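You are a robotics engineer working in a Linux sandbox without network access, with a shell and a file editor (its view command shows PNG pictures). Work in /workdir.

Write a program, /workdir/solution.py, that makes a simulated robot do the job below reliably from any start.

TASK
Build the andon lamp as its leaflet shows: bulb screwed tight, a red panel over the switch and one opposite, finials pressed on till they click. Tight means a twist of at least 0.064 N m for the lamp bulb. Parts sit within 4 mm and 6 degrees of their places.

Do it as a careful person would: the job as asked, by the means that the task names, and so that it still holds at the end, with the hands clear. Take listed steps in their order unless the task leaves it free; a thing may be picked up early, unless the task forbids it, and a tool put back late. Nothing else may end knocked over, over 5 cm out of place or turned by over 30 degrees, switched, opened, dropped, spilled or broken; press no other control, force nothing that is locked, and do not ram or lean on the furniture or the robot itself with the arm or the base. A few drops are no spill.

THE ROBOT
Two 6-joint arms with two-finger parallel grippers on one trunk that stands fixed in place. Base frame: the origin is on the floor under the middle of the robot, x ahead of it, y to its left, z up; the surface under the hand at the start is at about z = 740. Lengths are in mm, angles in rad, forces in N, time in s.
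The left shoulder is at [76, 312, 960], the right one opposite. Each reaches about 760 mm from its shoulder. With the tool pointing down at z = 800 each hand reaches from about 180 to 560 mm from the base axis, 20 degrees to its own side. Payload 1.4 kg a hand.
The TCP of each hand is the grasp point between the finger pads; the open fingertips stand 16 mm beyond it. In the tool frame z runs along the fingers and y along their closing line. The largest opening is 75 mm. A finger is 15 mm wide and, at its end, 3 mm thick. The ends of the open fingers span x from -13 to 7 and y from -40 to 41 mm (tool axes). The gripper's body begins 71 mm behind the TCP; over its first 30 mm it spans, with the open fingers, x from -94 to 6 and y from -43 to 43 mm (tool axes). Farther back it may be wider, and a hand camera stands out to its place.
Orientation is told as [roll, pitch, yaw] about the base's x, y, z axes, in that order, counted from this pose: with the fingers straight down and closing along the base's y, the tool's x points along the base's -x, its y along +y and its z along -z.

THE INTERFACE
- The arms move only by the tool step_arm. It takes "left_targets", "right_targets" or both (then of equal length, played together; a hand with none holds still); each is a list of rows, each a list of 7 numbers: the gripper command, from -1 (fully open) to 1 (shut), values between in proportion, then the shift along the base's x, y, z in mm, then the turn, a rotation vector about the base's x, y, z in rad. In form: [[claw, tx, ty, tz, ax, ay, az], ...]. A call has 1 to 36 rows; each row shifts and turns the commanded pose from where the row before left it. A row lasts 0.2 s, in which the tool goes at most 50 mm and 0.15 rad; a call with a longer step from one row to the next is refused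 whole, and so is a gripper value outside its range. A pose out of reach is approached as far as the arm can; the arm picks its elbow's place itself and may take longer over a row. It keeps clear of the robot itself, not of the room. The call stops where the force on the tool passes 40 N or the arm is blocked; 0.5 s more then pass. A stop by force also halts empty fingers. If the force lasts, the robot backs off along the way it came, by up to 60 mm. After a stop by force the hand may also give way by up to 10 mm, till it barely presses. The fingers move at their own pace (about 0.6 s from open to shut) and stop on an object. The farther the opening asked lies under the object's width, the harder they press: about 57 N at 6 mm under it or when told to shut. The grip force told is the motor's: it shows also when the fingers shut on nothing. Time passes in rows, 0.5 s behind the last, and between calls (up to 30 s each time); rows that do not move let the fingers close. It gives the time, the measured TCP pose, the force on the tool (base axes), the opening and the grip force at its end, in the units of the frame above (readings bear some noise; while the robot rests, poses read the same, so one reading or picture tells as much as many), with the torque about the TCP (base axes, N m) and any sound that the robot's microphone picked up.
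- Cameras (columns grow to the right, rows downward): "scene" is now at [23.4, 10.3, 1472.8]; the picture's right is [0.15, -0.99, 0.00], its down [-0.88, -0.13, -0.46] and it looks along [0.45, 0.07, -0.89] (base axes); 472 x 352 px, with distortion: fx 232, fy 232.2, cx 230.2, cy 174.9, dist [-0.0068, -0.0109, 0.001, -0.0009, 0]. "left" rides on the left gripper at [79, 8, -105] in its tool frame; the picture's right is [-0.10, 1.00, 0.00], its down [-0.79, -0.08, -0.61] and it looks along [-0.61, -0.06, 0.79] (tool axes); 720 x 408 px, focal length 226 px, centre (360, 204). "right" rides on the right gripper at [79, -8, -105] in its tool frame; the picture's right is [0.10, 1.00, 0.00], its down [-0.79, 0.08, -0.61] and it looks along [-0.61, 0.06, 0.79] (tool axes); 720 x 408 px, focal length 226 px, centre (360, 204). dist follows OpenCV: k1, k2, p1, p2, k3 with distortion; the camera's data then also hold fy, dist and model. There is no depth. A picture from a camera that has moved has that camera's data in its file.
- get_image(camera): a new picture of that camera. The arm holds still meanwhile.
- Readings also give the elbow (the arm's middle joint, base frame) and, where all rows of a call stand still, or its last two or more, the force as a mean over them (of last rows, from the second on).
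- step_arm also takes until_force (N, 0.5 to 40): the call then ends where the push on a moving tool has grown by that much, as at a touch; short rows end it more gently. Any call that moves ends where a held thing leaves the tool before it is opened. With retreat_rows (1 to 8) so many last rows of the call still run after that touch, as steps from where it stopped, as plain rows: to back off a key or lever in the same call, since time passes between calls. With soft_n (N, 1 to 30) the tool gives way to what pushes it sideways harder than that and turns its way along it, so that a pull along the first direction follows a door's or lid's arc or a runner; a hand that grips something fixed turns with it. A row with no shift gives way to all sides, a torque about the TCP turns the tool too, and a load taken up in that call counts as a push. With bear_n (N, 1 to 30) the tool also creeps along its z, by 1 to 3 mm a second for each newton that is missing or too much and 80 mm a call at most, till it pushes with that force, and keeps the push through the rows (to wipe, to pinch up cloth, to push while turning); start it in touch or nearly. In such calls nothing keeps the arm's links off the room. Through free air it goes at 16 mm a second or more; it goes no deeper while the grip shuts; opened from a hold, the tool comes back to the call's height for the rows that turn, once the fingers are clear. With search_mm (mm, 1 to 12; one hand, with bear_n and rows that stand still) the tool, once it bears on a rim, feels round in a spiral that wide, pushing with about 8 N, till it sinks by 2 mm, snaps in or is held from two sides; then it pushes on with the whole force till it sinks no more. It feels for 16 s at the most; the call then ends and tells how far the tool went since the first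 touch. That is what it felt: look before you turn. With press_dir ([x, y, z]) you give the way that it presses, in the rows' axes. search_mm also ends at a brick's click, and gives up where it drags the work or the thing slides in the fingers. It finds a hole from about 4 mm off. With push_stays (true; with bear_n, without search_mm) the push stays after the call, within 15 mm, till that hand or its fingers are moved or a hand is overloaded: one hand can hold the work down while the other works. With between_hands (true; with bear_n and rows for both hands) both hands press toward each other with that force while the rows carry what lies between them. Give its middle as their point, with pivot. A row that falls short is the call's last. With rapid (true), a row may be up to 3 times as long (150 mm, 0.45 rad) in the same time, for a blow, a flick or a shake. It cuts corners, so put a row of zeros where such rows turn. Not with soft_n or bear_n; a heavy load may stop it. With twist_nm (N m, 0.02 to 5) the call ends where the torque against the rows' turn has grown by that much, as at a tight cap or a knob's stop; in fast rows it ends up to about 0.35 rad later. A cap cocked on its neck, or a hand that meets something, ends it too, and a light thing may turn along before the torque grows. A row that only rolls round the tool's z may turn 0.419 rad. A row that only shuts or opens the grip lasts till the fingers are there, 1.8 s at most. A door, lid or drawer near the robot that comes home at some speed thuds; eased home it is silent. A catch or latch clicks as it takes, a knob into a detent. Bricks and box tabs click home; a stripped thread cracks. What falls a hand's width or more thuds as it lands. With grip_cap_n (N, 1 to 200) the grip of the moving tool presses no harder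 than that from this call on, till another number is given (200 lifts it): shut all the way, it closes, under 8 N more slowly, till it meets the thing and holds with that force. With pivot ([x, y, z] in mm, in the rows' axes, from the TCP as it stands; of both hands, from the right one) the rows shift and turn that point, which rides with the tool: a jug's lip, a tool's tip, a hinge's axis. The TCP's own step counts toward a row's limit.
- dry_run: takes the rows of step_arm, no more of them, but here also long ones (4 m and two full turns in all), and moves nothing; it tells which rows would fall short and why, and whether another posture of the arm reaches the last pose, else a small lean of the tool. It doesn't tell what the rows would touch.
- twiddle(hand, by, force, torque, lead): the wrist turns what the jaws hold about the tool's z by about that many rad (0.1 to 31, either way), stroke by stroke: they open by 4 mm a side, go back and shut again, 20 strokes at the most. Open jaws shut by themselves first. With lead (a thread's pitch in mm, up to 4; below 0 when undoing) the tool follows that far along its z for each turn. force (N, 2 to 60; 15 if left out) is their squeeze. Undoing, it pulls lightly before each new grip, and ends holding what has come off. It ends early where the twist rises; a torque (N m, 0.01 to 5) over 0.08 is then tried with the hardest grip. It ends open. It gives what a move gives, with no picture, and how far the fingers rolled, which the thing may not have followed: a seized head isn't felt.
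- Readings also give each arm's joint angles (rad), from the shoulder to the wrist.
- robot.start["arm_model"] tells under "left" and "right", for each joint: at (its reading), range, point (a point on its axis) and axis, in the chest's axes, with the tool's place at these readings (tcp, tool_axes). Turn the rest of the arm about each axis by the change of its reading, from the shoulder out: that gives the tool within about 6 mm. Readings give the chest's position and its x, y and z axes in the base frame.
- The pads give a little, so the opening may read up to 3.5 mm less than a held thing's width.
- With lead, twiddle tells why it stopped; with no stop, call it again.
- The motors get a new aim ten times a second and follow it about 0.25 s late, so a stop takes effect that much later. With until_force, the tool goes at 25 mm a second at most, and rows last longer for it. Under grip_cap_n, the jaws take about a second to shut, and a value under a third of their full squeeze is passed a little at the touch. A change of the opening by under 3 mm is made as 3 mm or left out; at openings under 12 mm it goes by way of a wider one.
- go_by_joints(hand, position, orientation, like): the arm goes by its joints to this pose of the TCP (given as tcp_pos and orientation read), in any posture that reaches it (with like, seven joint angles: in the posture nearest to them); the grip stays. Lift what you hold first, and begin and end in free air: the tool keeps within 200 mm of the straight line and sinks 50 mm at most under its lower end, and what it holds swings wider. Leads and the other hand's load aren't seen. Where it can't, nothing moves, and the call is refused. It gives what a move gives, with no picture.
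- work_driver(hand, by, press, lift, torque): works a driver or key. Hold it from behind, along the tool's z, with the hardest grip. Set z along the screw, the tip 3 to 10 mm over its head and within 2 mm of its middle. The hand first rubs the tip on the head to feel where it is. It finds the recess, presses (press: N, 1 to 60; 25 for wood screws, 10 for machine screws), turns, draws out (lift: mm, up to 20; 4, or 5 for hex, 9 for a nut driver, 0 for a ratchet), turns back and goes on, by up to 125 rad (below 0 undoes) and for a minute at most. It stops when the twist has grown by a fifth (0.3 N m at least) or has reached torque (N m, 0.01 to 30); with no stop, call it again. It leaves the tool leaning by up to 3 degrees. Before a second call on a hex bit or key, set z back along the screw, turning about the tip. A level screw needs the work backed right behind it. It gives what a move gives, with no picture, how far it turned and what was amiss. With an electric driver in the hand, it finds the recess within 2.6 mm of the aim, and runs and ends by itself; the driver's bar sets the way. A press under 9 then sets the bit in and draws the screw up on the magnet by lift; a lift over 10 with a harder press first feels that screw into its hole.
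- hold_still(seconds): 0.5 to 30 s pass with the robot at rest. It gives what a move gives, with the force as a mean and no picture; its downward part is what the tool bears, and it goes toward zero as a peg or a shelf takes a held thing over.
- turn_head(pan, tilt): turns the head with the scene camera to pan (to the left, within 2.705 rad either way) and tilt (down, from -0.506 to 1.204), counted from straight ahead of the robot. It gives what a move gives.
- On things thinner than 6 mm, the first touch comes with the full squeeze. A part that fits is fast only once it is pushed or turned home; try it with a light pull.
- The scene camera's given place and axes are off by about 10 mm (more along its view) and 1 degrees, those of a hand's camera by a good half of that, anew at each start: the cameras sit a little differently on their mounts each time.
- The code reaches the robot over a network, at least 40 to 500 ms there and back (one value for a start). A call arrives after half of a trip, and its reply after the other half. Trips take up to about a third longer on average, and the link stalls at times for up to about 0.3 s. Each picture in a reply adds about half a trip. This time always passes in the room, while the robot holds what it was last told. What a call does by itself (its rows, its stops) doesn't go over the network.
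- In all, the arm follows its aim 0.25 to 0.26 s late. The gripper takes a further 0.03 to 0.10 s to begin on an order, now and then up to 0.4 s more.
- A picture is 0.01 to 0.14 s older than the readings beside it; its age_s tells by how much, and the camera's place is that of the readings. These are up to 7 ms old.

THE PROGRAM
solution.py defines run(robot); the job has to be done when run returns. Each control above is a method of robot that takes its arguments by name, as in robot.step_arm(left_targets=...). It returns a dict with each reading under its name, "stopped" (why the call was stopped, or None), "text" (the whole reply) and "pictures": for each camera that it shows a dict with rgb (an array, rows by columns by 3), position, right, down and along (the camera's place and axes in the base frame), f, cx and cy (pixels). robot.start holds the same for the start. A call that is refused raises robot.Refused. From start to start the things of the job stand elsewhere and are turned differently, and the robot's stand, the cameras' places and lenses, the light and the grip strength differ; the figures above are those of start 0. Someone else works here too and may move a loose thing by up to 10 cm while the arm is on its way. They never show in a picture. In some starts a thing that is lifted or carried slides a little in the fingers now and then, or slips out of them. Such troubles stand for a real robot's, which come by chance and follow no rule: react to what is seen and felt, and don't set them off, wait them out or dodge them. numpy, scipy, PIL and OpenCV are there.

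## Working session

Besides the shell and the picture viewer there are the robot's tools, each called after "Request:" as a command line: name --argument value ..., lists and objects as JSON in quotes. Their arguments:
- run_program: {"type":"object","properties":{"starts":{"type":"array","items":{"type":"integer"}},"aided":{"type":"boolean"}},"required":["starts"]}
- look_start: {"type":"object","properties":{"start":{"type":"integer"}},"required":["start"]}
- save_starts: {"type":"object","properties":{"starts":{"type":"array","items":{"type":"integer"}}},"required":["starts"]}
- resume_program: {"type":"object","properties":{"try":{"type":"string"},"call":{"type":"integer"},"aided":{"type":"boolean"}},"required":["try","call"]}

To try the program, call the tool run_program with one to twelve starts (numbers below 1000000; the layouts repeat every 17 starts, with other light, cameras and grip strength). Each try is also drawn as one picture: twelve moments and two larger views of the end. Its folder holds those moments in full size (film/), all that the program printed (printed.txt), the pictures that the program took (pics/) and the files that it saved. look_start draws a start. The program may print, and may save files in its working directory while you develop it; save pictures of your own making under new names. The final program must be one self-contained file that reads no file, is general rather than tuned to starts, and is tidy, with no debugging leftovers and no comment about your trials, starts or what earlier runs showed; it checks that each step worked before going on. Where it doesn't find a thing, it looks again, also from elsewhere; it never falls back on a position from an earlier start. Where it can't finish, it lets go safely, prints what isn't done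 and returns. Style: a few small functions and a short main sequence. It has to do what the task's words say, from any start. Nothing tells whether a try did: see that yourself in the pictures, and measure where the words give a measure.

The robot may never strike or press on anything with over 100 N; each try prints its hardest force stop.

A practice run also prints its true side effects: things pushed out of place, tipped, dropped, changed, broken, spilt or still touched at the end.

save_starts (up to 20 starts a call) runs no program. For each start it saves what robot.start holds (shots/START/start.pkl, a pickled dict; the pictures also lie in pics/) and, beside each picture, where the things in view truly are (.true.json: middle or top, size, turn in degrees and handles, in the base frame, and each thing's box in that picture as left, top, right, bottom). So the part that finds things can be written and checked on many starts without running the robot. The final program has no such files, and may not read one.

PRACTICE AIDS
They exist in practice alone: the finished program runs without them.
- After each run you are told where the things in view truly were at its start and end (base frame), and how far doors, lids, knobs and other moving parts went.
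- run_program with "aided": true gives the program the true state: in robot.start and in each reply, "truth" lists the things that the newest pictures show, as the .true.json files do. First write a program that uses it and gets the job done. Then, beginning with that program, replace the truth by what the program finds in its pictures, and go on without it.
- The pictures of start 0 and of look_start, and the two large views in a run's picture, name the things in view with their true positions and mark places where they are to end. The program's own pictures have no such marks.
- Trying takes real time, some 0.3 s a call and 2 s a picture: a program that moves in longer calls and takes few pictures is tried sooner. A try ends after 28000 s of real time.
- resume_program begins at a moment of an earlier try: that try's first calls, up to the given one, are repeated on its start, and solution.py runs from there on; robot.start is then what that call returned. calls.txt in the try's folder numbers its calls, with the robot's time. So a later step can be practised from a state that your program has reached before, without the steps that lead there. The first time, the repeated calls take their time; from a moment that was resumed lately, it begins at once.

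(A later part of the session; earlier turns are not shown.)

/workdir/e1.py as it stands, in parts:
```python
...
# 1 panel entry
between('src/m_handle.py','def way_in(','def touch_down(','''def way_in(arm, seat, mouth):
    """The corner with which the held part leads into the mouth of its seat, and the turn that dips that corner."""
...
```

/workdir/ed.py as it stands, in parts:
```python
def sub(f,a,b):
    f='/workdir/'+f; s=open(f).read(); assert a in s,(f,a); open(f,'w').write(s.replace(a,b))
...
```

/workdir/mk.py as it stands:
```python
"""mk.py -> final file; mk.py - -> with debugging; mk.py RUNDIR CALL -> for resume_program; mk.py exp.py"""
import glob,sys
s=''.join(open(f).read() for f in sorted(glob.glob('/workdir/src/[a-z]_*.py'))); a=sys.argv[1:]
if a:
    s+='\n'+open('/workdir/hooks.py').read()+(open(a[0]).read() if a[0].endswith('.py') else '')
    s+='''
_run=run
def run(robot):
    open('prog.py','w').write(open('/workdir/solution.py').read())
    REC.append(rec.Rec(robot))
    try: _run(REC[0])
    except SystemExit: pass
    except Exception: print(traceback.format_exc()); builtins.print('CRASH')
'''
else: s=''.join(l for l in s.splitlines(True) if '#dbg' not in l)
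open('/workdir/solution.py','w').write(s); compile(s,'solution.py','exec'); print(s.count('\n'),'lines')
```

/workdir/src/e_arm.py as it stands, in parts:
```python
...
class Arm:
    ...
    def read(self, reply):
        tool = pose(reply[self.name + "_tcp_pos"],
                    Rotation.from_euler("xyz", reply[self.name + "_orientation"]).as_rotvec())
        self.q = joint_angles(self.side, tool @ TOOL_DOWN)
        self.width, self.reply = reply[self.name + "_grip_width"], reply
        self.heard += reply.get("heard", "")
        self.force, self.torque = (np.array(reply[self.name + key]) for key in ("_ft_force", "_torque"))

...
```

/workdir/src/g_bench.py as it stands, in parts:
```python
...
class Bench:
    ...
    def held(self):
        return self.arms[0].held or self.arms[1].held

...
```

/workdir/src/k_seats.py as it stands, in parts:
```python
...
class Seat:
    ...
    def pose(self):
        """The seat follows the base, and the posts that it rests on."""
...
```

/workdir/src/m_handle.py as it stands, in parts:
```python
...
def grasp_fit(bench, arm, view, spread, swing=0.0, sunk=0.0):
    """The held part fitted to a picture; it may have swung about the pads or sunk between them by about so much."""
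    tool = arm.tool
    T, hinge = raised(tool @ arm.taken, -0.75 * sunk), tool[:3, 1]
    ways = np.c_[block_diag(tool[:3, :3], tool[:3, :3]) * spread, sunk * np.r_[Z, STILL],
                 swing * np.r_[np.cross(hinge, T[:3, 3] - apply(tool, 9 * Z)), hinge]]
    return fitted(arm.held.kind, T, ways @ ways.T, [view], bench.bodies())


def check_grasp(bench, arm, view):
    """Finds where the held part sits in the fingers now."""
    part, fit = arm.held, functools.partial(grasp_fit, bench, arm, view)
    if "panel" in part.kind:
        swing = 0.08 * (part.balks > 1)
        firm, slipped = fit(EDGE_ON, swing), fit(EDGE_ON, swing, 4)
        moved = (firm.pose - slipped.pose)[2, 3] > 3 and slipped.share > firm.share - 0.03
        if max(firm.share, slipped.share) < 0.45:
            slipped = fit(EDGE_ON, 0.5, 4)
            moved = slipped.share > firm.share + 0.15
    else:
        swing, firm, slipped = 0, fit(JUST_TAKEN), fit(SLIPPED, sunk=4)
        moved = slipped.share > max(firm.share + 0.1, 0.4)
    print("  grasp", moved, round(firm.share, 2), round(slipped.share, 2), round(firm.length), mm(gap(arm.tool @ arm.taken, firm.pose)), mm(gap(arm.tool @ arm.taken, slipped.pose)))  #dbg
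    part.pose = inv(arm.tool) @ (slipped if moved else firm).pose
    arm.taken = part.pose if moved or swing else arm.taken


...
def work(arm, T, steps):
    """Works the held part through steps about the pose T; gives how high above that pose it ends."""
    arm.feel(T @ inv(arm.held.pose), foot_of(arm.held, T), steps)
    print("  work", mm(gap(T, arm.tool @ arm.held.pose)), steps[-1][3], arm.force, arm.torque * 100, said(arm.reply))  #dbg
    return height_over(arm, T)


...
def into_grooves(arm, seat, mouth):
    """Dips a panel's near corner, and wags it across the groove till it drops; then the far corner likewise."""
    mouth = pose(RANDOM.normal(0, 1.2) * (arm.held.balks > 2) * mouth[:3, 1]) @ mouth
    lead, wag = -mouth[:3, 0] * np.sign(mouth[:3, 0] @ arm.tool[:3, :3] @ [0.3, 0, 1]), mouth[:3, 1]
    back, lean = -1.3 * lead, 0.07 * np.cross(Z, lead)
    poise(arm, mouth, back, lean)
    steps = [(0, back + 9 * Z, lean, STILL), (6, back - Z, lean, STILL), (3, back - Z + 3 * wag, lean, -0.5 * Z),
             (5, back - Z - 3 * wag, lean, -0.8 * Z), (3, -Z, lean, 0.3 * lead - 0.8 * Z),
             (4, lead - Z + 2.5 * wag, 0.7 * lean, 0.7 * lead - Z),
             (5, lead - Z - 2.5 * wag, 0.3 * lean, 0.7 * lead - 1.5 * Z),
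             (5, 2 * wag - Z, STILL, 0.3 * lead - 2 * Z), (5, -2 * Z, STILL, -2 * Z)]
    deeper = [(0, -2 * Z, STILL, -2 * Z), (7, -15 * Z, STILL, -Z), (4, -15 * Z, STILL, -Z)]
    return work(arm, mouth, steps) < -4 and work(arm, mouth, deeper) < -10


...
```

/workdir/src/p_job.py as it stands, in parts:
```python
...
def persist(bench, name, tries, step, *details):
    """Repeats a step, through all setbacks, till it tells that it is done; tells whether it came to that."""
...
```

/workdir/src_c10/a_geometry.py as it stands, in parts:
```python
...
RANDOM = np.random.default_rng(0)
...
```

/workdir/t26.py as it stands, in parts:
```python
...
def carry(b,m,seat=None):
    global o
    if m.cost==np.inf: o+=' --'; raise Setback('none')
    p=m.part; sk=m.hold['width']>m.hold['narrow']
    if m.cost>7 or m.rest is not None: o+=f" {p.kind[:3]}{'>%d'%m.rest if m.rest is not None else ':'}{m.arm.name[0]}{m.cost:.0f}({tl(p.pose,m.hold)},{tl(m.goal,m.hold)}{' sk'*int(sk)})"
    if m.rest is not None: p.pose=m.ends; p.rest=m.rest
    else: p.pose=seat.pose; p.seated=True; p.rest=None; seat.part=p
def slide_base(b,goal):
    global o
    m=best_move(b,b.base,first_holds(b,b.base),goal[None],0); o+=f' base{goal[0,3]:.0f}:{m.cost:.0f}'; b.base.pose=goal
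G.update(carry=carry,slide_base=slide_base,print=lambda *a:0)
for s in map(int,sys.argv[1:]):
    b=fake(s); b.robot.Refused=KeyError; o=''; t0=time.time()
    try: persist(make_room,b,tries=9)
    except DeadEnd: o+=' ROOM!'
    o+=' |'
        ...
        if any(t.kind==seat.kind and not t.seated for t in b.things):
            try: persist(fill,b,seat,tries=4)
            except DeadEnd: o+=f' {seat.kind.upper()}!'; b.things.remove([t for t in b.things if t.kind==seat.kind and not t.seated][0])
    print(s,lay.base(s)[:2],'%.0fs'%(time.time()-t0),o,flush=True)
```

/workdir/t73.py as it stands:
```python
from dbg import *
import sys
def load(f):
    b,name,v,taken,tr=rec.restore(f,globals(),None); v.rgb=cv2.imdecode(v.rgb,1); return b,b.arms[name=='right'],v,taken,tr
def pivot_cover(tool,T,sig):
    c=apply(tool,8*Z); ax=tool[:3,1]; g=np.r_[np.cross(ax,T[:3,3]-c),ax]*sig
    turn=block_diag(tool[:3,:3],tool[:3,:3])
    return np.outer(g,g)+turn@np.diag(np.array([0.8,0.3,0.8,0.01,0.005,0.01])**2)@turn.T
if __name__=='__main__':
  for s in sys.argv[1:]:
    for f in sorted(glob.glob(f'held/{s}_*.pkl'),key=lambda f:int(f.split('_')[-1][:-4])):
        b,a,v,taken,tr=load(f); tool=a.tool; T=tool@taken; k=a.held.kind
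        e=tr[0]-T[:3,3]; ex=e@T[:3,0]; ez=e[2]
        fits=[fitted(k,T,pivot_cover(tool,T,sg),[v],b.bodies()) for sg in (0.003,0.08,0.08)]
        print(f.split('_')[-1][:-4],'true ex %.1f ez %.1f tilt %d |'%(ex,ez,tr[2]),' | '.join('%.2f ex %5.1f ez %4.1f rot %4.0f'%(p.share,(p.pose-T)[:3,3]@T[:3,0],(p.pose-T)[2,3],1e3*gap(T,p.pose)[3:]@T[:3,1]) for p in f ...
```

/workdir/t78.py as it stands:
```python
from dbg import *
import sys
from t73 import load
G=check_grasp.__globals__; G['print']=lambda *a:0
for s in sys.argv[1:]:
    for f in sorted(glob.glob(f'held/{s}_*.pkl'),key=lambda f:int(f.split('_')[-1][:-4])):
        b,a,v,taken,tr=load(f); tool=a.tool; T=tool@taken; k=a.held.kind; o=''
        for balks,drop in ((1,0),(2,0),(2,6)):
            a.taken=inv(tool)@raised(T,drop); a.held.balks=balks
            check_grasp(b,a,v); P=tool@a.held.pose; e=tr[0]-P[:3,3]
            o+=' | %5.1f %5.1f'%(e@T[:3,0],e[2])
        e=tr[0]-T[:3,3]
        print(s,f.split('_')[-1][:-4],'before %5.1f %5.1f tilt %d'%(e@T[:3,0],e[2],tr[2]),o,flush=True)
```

```bash
cd /workdir; export OMP_NUM_THREADS=1; sed -i "s/G\['print'\]=lambda \*a:0/G['print']=lambda *a:0; G['mm']=lambda g:g/" t78.py; (timeout 550 python t78.py 28_81 28_84 > /tmp/o1.txt 2>&1 &) ; timeout 550 python t78.py 28_86 28_91 > /tmp/o2.txt 2>&1; sleep 20; paste /tmp/o1.txt /tmp/o2.txt | sed 's/before//g; s/28_//g'
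```

```text
81 127  169.5 -175.4 tilt 2  | 169.2 -175.1 | 169.9 -175.1 | 170.0 -175.3	86 177  170.9 -173.4 tilt 2  | 170.9 -170.1 | 170.2 -173.7 | 173.2 -178.8
81 129   -1.1   0.7 tilt 0  |  -1.4   1.1 |  -0.6   0.9 |  -0.6   0.9	86 179  168.1 -172.8 tilt 2  | 168.1 -172.8 | 167.3 -172.9 | 167.2 -179.1
81 135  165.2 -176.5 tilt 2  | 164.9 -176.1 | 165.7 -176.3 | 165.9 -176.4	86 185  173.2 -183.2 tilt 2  | 173.2 -183.2 | 172.2 -183.5 | 174.4 -188.9
81 141  160.7 -179.4 tilt 2  | 160.6 -179.5 | 160.4 -179.5 | 160.6 -179.8	86 191  172.5 -182.6 tilt 2  | 172.5 -182.6 | 175.1 -181.8 | 175.7 -187.6
81 148    0.1   0.5 tilt 5  |  -0.0   0.4 |  -1.5   0.0 |  -1.2  -0.2	86 197  168.7 -170.1 tilt 2  | 168.7 -170.1 | 171.9 -169.3 | 168.4 -176.2
81 150  158.3 -174.3 tilt 2  | 158.1 -174.4 | 156.7 -174.9 | 157.1 -175.2	86 199  171.4 -179.3 tilt 2  | 171.4 -179.4 | 170.3 -179.6 | 170.8 -182.2
81 156  157.9 -179.2 tilt 2  | 157.7 -179.3 | 155.8 -179.9 | 156.2 -180.2	86 205  174.5 -179.9 tilt 2  | 174.5 -179.9 | 173.0 -180.2 | 174.8 -185.8
81 162  166.9 -185.4 tilt 2  | 166.8 -185.5 | 164.4 -186.3 | 168.5 -190.4	86 210  175.7 -174.4 tilt 2  | 175.7 -174.5 | 174.5 -174.8 | 174.8 -180.7
81 169  174.7 -177.8 tilt 2  | 174.5 -177.9 | 171.3 -179.0 | 172.3 -179.8	86 217  172.3 -178.4 tilt 2  | 172.3 -178.4 | 174.4 -177.9 | 174.2 -183.9
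81 171    2.8   1.7 tilt 4  |   2.6   1.6 |  -0.7   0.5 |  -0.4   0.5	86 219  170.7 -171.5 tilt 2  | 170.7 -171.2 | 170.6 -171.6 | 171.3 -177.5
81 176  159.7 -179.3 tilt 2  | 159.4 -179.3 | 155.7 -180.8 | 156.7 -181.5	86 224  174.5 -178.3 tilt 2  | 174.5 -178.3 | 175.0 -178.2 | 176.4 -183.8
81 181  163.9 -175.6 tilt 2  | 163.6 -175.5 | 159.4 -177.4 | 163.6 -181.3	86 229  174.2 -182.1 tilt 2  | 174.2 -182.1 | 173.6 -182.3 | 173.7 -188.3
81 187  183.0 -173.8 tilt 2  | 182.8 -173.7 | 177.6 -175.5 | 178.5 -176.1	86 236  171.5 -168.4 tilt 2  | 171.5 -168.4 | 174.1 -167.8 | 172.7 -174.1
81 189  183.4 -172.0 tilt 2  | 183.2 -172.0 | 178.0 -173.7 | 179.2 -174.6	86 238  169.0 -178.7 tilt 2  | 169.0 -178.6 | 168.6 -178.8 | 170.8 -184.2
81 195  176.0 -181.5 tilt 2  | 176.0 -181.7 | 170.5 -183.3 | 172.0 -184.4	86 243  178.1 -180.6 tilt 2  | 178.1 -180.6 | 176.9 -180.9 | 178.8 -186.5
81 201  178.6 -175.8 tilt 2  | 178.3 -175.7 | 171.8 -178.2 | 173.0 -179.0	86 248  177.5 -176.2 tilt 2  | 177.6 -176.1 | 182.1 -175.0 | 181.6 -181.0
81 208  185.5 -174.8 tilt 2  | 185.2 -175.0 | 178.3 -177.1 | 183.4 -181.3	86 254  171.8 -171.1 tilt 2  | 171.8 -171.1 | 171.2 -171.3 | 174.7 -176.3
81 210  185.1 -172.5 tilt 2  | 184.9 -172.7 | 177.9 -174.9 | 183.1 -179.0	86 256  169.4 -172.4 tilt 2  | 169.4 -172.4 | 168.3 -172.7 | 169.6 -178.4
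81 215  185.8 -176.4 tilt 2  | 185.7 -176.5 | 178.3 -178.7 | 183.6 -182.9	86 261  174.4 -173.5 tilt 2  | 174.4 -173.5 | 173.3 -173.9 | 173.0 -180.0
81 221  176.9 -176.2 tilt 2  | 176.6 -176.1 | 168.9 -178.6 | 174.3 -182.8	86 266  171.5 -181.9 tilt 2  | 171.6 -181.7 | 170.5 -182.2 | 170.9 -188.0
81 227  193.9 -172.9 tilt 1  | 193.6 -172.7 | 185.2 -175.1 | 191.0 -179.6	86 272  168.2 -177.8 tilt 1  | 168.2 -177.9 | 168.6 -177.8 | 167.5 -184.0
81 229  197.7 -175.7 tilt 1  | 197.7 -175.7 | 189.2 -178.0 | 194.8 -182.3	86 274  172.3 -169.3 tilt 1  | 172.3 -169.3 | 170.9 -169.7 | 172.6 -175.3
81 235  197.7 -175.3 tilt 1  | 197.6 -175.4 | 188.5 -177.5 | 194.4 -182.0	86 279  173.1 -175.0 tilt 1  | 173.1 -175.0 | 173.4 -175.1 | 173.1 -181.0
81 241  198.7 -173.4 tilt 1  | 198.6 -173.6 | 188.9 -175.8 | 195.0 -180.4	86 285  173.5 -181.8 tilt 1  | 173.5 -181.7 | 175.4 -181.3 | 176.0 -186.9
81 248  195.4 -174.3 tilt 1  | 195.1 -174.2 | 185.2 -177.0 | 191.2 -181.3	86 292  171.1 -172.2 tilt 1  | 171.1 -172.2 | 170.2 -172.5 | 172.1 -178.0
81 250  197.5 -172.2 tilt 1  | 197.4 -172.6 | 187.4 -174.9 | 193.4 -179.3	86 294  170.1 -172.2 tilt 1  | 170.1 -172.2 | 170.3 -172.3 | 170.8 -178.0
81 256  193.2 -180.9 tilt 1  | 193.0 -180.9 | 182.8 -183.7 | 188.9 -188.1	86 300  161.7 -178.1 tilt 1  | 161.7 -178.0 | 162.6 -177.6 | 164.2 -183.1
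81 262  186.1 -178.2 tilt 1  | 185.8 -178.3 | 175.0 -181.2 | 181.5 -185.6	86 306  166.8 -179.0 tilt 1  | 166.8 -179.0 | 165.8 -179.3 | 166.7 -185.0
81 269  196.1 -173.5 tilt 0  | 195.9 -173.6 | 184.1 -176.7 | 190.5 -180.9	86 313  170.8 -173.7 tilt 1  | 170.8 -170.5 | 176.1 -172.4 | 173.0 -179.1
81 271  194.6 -167.1 tilt 0  | 194.4 -167.3 | 182.7 -170.3 | 189.3 -174.7	86 315  171.1 -171.4 tilt 1  | 171.1 -171.4 | 169.2 -172.0 | 171.8 -177.4
81 277  200.4 -168.4 tilt 0  | 200.2 -168.5 | 188.0 -171.0 | 195.0 -175.8	86 321  167.7 -186.2 tilt 0  | 167.7 -186.2 | 170.3 -185.7 | 168.5 -192.0
81 283  198.1 -178.3 tilt 0  | 197.8 -178.2 | 185.1 -181.1 | 191.9 -185.6	86 327  173.9 -179.8 tilt 0  | 173.9 -179.8 | 173.1 -180.1 | 174.5 -185.7
84 182  164.3 -169.3 tilt 2  | 164.3 -169.4 | 164.3 -169.4 | 164.0 -175.4	91 235   -1.7   0.5 tilt 0  |  -1.8   0.6 |  -1.8   0.6 |  -1.7   0.5
84 184  168.7 -175.8 tilt 2  | 168.6 -175.8 | 168.4 -175.9 | 168.1 -178.4	91 237  169.8 -171.1 tilt 2  | 169.6 -171.1 | 169.5 -171.0 | 169.6 -171.1
84 190  165.9 -176.5 tilt 2  | 165.8 -176.5 | 165.8 -176.5 | 165.8 -178.9	91 242  163.3 -180.5 tilt 2  | 163.1 -180.6 | 162.9 -180.4 | 162.8 -180.3
84 196  164.5 -167.8 tilt 2  | 164.4 -167.8 | 164.4 -167.9 | 164.4 -170.5	91 248  168.7 -178.5 tilt 2  | 168.6 -178.7 | 168.2 -178.6 | 168.5 -178.8
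84 202  165.9 -171.3 tilt 2  | 165.7 -171.3 | 165.6 -171.5 | 165.6 -177.4	91 255  171.4 -172.8 tilt 2  | 171.3 -173.2 | 171.0 -172.9 | 170.9 -172.9
84 204  168.8 -173.9 tilt 2  | 168.7 -173.9 | 168.0 -174.3 | 168.2 -176.6	91 257  172.0 -176.5 tilt 2  | 171.9 -176.8 | 171.5 -176.5 | 171.7 -176.7
84 210  163.6 -177.8 tilt 2  | 163.5 -177.8 | 163.3 -177.9 | 163.2 -180.7	91 263  173.8 -178.7 tilt 2  | 173.6 -179.5 | 172.7 -179.1 | 172.8 -179.1
84 215  165.3 -172.8 tilt 2  | 165.2 -172.8 | 165.1 -172.9 | 165.1 -175.3	91 268  171.0 -181.0 tilt 2  | 170.7 -182.2 | 169.5 -181.4 | 169.6 -181.4
84 222  167.9 -168.9 tilt 2  | 167.8 -169.0 | 167.5 -169.2 | 167.5 -175.1	91 274   -0.0   0.3 tilt 2  |  -0.2   0.0 |  -1.6  -0.2 |  -1.4  -0.3
84 224  166.4 -171.9 tilt 2  | 166.3 -171.9 | 165.8 -172.2 | 165.9 -174.9	91 276  174.0 -178.7 tilt 2  | 173.8 -179.1 | 172.4 -179.2 | 172.5 -179.3
84 229  155.1 -172.0 tilt 2  | 155.2 -172.1 | 154.7 -172.4 | 154.5 -178.3	91 282  168.8 -171.8 tilt 2  | 168.7 -172.0 | 167.0 -172.4 | 167.2 -172.4
84 235  162.2 -180.0 tilt 2  | 162.2 -180.0 | 161.7 -180.3 | 161.7 -182.5	91 288  167.4 -180.5 tilt 2  | 167.2 -180.5 | 164.9 -181.3 | 165.4 -181.7
84 242  168.0 -172.9 tilt 2  | 167.9 -172.9 | 165.9 -174.1 | 167.0 -179.4	91 295    2.0   1.1 tilt 3  |   1.8   1.2 |  -0.9   0.1 |  -0.6  -0.1
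84 244  165.8 -175.1 tilt 2  | 165.8 -175.2 | 164.8 -175.7 | 165.1 -181.4	91 297    2.6   0.9 tilt 4  |   2.4   0.9 |  -0.7   0.1 |  -0.4  -0.1
84 249  165.0 -169.7 tilt 2  | 165.0 -169.7 | 164.2 -170.2 | 164.0 -172.5	91 302  178.9 -180.0 tilt 2  | 178.7 -180.0 | 175.3 -181.0 | 175.7 -181.1
84 255  164.3 -166.8 tilt 2  | 164.3 -166.8 | 163.5 -167.3 | 163.4 -173.2	91 308  175.5 -174.7 tilt 2  | 175.3 -174.7 | 171.6 -175.8 | 172.0 -176.1
84 262  163.9 -176.4 tilt 2  | 164.0 -176.4 | 162.3 -177.6 | 162.6 -180.2	91 315    2.9   1.6 tilt 3  |   2.6   1.7 |  -1.8   0.2 |  -0.7  -0.6
84 264  166.4 -168.6 tilt 2  | 166.6 -168.6 | 164.9 -169.6 | 167.7 -173.9	91 317  181.2 -176.3 tilt 2  | 180.9 -176.3 | 176.4 -177.7 | 178.1 -179.0
84 269  178.3 -174.5 tilt 2  | 178.5 -174.6 | 177.1 -175.3 | 177.9 -180.8	91 322  183.8 -174.1 tilt 2  | 183.6 -174.0 | 179.1 -175.4 | 183.9 -179.8
84 274  176.3 -172.5 tilt 2  | 176.4 -172.6 | 175.7 -172.9 | 175.7 -178.8	91 328  184.1 -181.2 tilt 2  | 183.8 -181.1 | 179.4 -182.6 | 180.3 -183.3
84 280  175.9 -171.5 tilt 2  | 175.8 -171.6 | 174.3 -172.6 | 174.4 -178.6	91 335    3.0   1.4 tilt 3  |   2.7   1.5 |  -1.7  -0.0 |  -0.5  -0.9
84 282  175.0 -170.9 tilt 2  | 175.0 -170.9 | 174.7 -171.2 | 174.9 -176.9	91 337  182.3 -177.4 tilt 2  | 182.0 -177.3 | 177.6 -178.7 | 182.3 -183.1
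84 287  183.0 -173.4 tilt 2  | 183.2 -173.5 | 181.4 -174.3 | 181.8 -180.1	91 342  190.5 -177.9 tilt 1  | 190.4 -177.7 | 185.9 -179.3 | 187.1 -180.3
84 292  185.8 -170.0 tilt 2  | 186.0 -170.0 | 185.0 -170.5 | 184.6 -176.7	91 348  188.3 -178.4 tilt 1  | 188.0 -178.3 | 182.5 -180.1 | 183.9 -181.1
84 298  177.6 -173.5 tilt 2  | 177.4 -173.5 | 176.1 -174.4 | 176.4 -180.3	91 355  190.9 -174.8 tilt 1  | 190.6 -174.8 | 185.1 -176.4 | 186.2 -177.2
84 300  175.5 -168.5 tilt 2  | 175.6 -168.5 | 174.8 -168.9 | 174.6 -172.0	91 357  191.5 -175.2 tilt 1  | 191.2 -175.1 | 185.6 -176.7 | 187.3 -178.0
84 305  168.9 -174.2 tilt 1  | 169.0 -174.3 | 167.5 -175.1 | 167.8 -180.8	91 363  192.5 -171.9 tilt 1  | 192.4 -171.7 | 185.9 -173.5 | 187.1 -174.3
84 310  182.1 -175.2 tilt 1  | 182.3 -175.2 | 180.8 -175.9 | 182.9 -180.8	91 369  194.5 -174.6 tilt 1  | 194.3 -174.4 | 187.4 -176.4 | 188.9 -177.4
84 317  175.0 -170.4 tilt 1  | 175.0 -170.4 | 172.9 -171.7 | 173.1 -177.7	91 375    6.6   3.2 tilt 3  |   6.3   3.3 |  -1.0   1.1 |   0.2   0.3
84 319  175.5 -172.8 tilt 1  | 175.4 -172.8 | 174.9 -173.3 | 175.4 -178.9	91 377  191.2 -175.2 tilt 1  | 190.9 -175.1 | 183.6 -177.2 | 185.3 -178.4
84 324  173.9 -174.3 tilt 1  | 174.2 -174.4 | 173.7 -174.6 | 173.7 -180.5	91 382  189.5 -177.4 tilt 1  | 189.2 -177.3 | 181.0 -179.6 | 186.8 -184.0
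84 329  172.8 -174.7 tilt 1  | 173.0 -174.7 | 172.8 -174.9 | 172.7 -180.8	91 387    7.5   2.7 tilt 2  |   6.8   5.8 |  -1.1   0.8 |   1.3  -0.7
```

```bash
cd /workdir; export OMP_NUM_THREADS=1; cat > e2.py <<'EOF'
from ed import *
sub('src/m_handle.py','-0.75 * sunk','-sunk / 2')
sub('src/m_handle.py','(firm.pose - slipped.pose)[2, 3] > 3 and','(firm.pose - slipped.pose)[2, 3] > 3.2 and')
sub('src/m_handle.py','''    mouth = pose(RANDOM.normal(0, 1.2) * (arm.held.balks > 2) * mouth[:3, 1]) @ mouth
''','''    again = arm.held.balks > 2
    mouth = pose(RANDOM.normal(0, 1.2) * again * mouth[:3, 1]) @ mouth
''')
sub('src/m_handle.py','''    return work(arm, mouth, steps) < -4 and work(arm, mouth, deeper) < -10
''','''    height = work(arm, mouth, steps)
    return height < (3 if again else -4) and work(arm, mouth, deeper) < max(-10, height - 6)
''')
s=open('t26.py').read()
s=s.replace("seat.part=p\n","seat.part=p; seat.fast=True\n")
s=s.replace("""    try: persist(make_room,b,tries=9)
    except DeadEnd: o+=' ROOM!'""","""    if not persist(b,'',9,make_room): o+=' ROOM!'""")
s=s.replace("""            try: persist(fill,b,seat,tries=4)
            except DeadEnd: o+=""","""            if not persist(b,'',4,fill,seat): o+=""")
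s=s.replace("print=lambda *a:0)","print=lambda *a:0,catch_up=lambda b:0)")
open('t26.py','w').write(s)
EOF
python e2.py; (timeout 570 python t26.py 0 1 2 3 4 5 6 7 8 > /tmp/o1.txt 2>&1 &) ; timeout 570 python t26.py 9 10 11 12 13 14 15 16 > /tmp/o2.txt 2>&1; sleep 5; cat /tmp/o1.txt /tmp/o2.txt
```

```text
0 [440.  50.] 44s  | bul>0r6(45,45)
1 [490.   0.] 32s  base-100:1 bat>0l12(37,35) base-40:1 |
2 [490.  50.] 72s  fin>0r4(0,0) base-100:1 bat>0l11(40,40) base-40:1 | bat:r8(15,15) pos>0r7(60,30) bul>0r5(23,15)
3 [490.  50.] 62s  fin>0l3(0,0) base-40:1 | bat:r8(15,15)
4 [440. 150.] 86s  fin>0l4(30,30) | red:l8(45,45) lip>0l6(20,69)
5 [440. -50.] 235s  | pos>0r7(60,30) pos>0r7(60,30) bul>0r11(35,35 sk) fin>1r14(0,0 sk)
9 [490. 100.] 65s  base-40:1 fin>0l4(25,25) | bul>0r10(30,30 sk) pla>0l5(0,47)
10 [490. 150.] 28s  base-40:1 | red:r9(75,75)
11 [440.  50.] 35s  | bat:l7(5,5) bul>0r6(30,30)
12 [490.   0.] 70s  bat>0r9(0,0) fin>0r4(0,0) base-100:1 fin>0l13(35,35 sk) base-40:1 | lip>0l6(0,67)
13 [440.  50.] 238s  | bat>0r9(0,0) bat:r7(15,15) pos>0r7(60,30) pos>0r7(60,30) bul>0r12(1,4 sk)
14 [440.   0.] 82s  | bat>0r12(35,35) bul>0r9(15,15 sk)
```

```bash
cd /workdir; export OMP_NUM_THREADS=1; (timeout 570 python t26.py 6 7 8 > /tmp/o1.txt 2>&1 &) ; timeout 570 python t26.py 15 16 > /tmp/o2.txt 2>&1; J4=-0.09 timeout 200 python t26.py 9 10 4 >> /tmp/o2.txt 2>&1; cat /tmp/o1.txt /tmp/o2.txt
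```

```text
6 [440.  50.] 94s  base-60:1 fin>1r12(30,12 sk) base-0:1 | bul>0r6(45,45) lip>0l6(0,67)
7 [490. -50.] 49s  base-40:1 | hol>0r9(30,30 sk)
8 [490. 150.] 110s  fin>0l3(0,0) base-40:1 | bul>0r10(1,1 sk) red:l9(45,45) lip>0l6(5,67)
15 [440. 100.] 60s  | bat:l7(5,5)
16 [490. 150.] 79s  base-40:1 pos>0r8(55,35) fin>0l8(40,40) | red:l9(45,45)
9 [490. 100.] 104s  base-40:1 fin>0l4(25,25) | bul>0r10(30,30 sk) red:l8(45,45) cre:l7(30,30) pla>0l5(0,47)
10 [490. 150.] 45s  base-40:1 | red:r9(75,75) cre:l10(25,25)
```

```bash
cd /workdir; export OMP_NUM_THREADS=1; python mk.py -; (timeout 900 python toy.py 0 > /tmp/o1.txt 2>&1 &) ; timeout 575 python toy.py 10 > /tmp/o2.txt 2>&1; tail -n 3 /tmp/o1.txt /tmp/o2.txt; grep -h "==\|setback\|Error" /tmp/toy0/log.txt | tail -30
```

```text
2483 lines
==> /tmp/o1.txt <==

==> /tmp/o2.txt <==
   TOY seated finial [-0. -0. -1.]
filled 19 of 19
TOY END 19 of 19 t=1568
[10] == find the parts call 10 t=21 cpu=17
[73] == make room call 73 t=183 cpu=204
[73] == battery [0. 0.] call 73 t=183 cpu=212
[88] == holder [0. 0.] call 88 t=219 cpu=221
[104] == bulb [0. 0.] call 104 t=263 cpu=232
[221] == post [55. 55.] call 221 t=576 cpu=289
[238] == post [ 55. -55.] call 238 t=624 cpu=302
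[254] == post [-55.  55.] call 254 t=666 cpu=313
[271] == post [-55. -55.] call 271 t=712 cpu=324
[287] == red panel [55.  0.] call 287 t=756 cpu=331
[301]   setback: the red panel does not go in
[309]   setback: the red panel does not go in
[326] == red panel [-55.   0.] call 326 t=869 cpu=355
[339]   setback: the red panel does not go in
[347]   setback: the red panel does not go in
[362] == cream panel [ 0. 55.] call 362 t=970 cpu=373
[375]   setback: the cream panel does not go in
[383]   setback: the cream panel does not go in
[398] == cream panel [  0. -55.] call 398 t=1071 cpu=393
[412]   setback: the cream panel does not go in
[420]   setback: the cream panel does not go in
[437] == plain rail [ 0. 55.] call 437 t=1183 cpu=409
[452] == plain rail [  0. -55.] call 452 t=1223 cpu=415
[467] == lipped rail [55.  0.] call 467 t=1263 cpu=422
[482] == lipped rail [-55.   0.] call 482 t=1303 cpu=429
[496] == finial [55. 55.] call 496 t=1340 cpu=434
[521] == finial [ 55. -55.] call 521 t=1402 cpu=464
[547] == finial [-55.  55.] call 547 t=1468 cpu=487
```

```bash
cd /workdir; pkill -f toy.py; python mk.py -; rm -rf src_c11; cp -r src src_c11
```

```text
2483 lines
```

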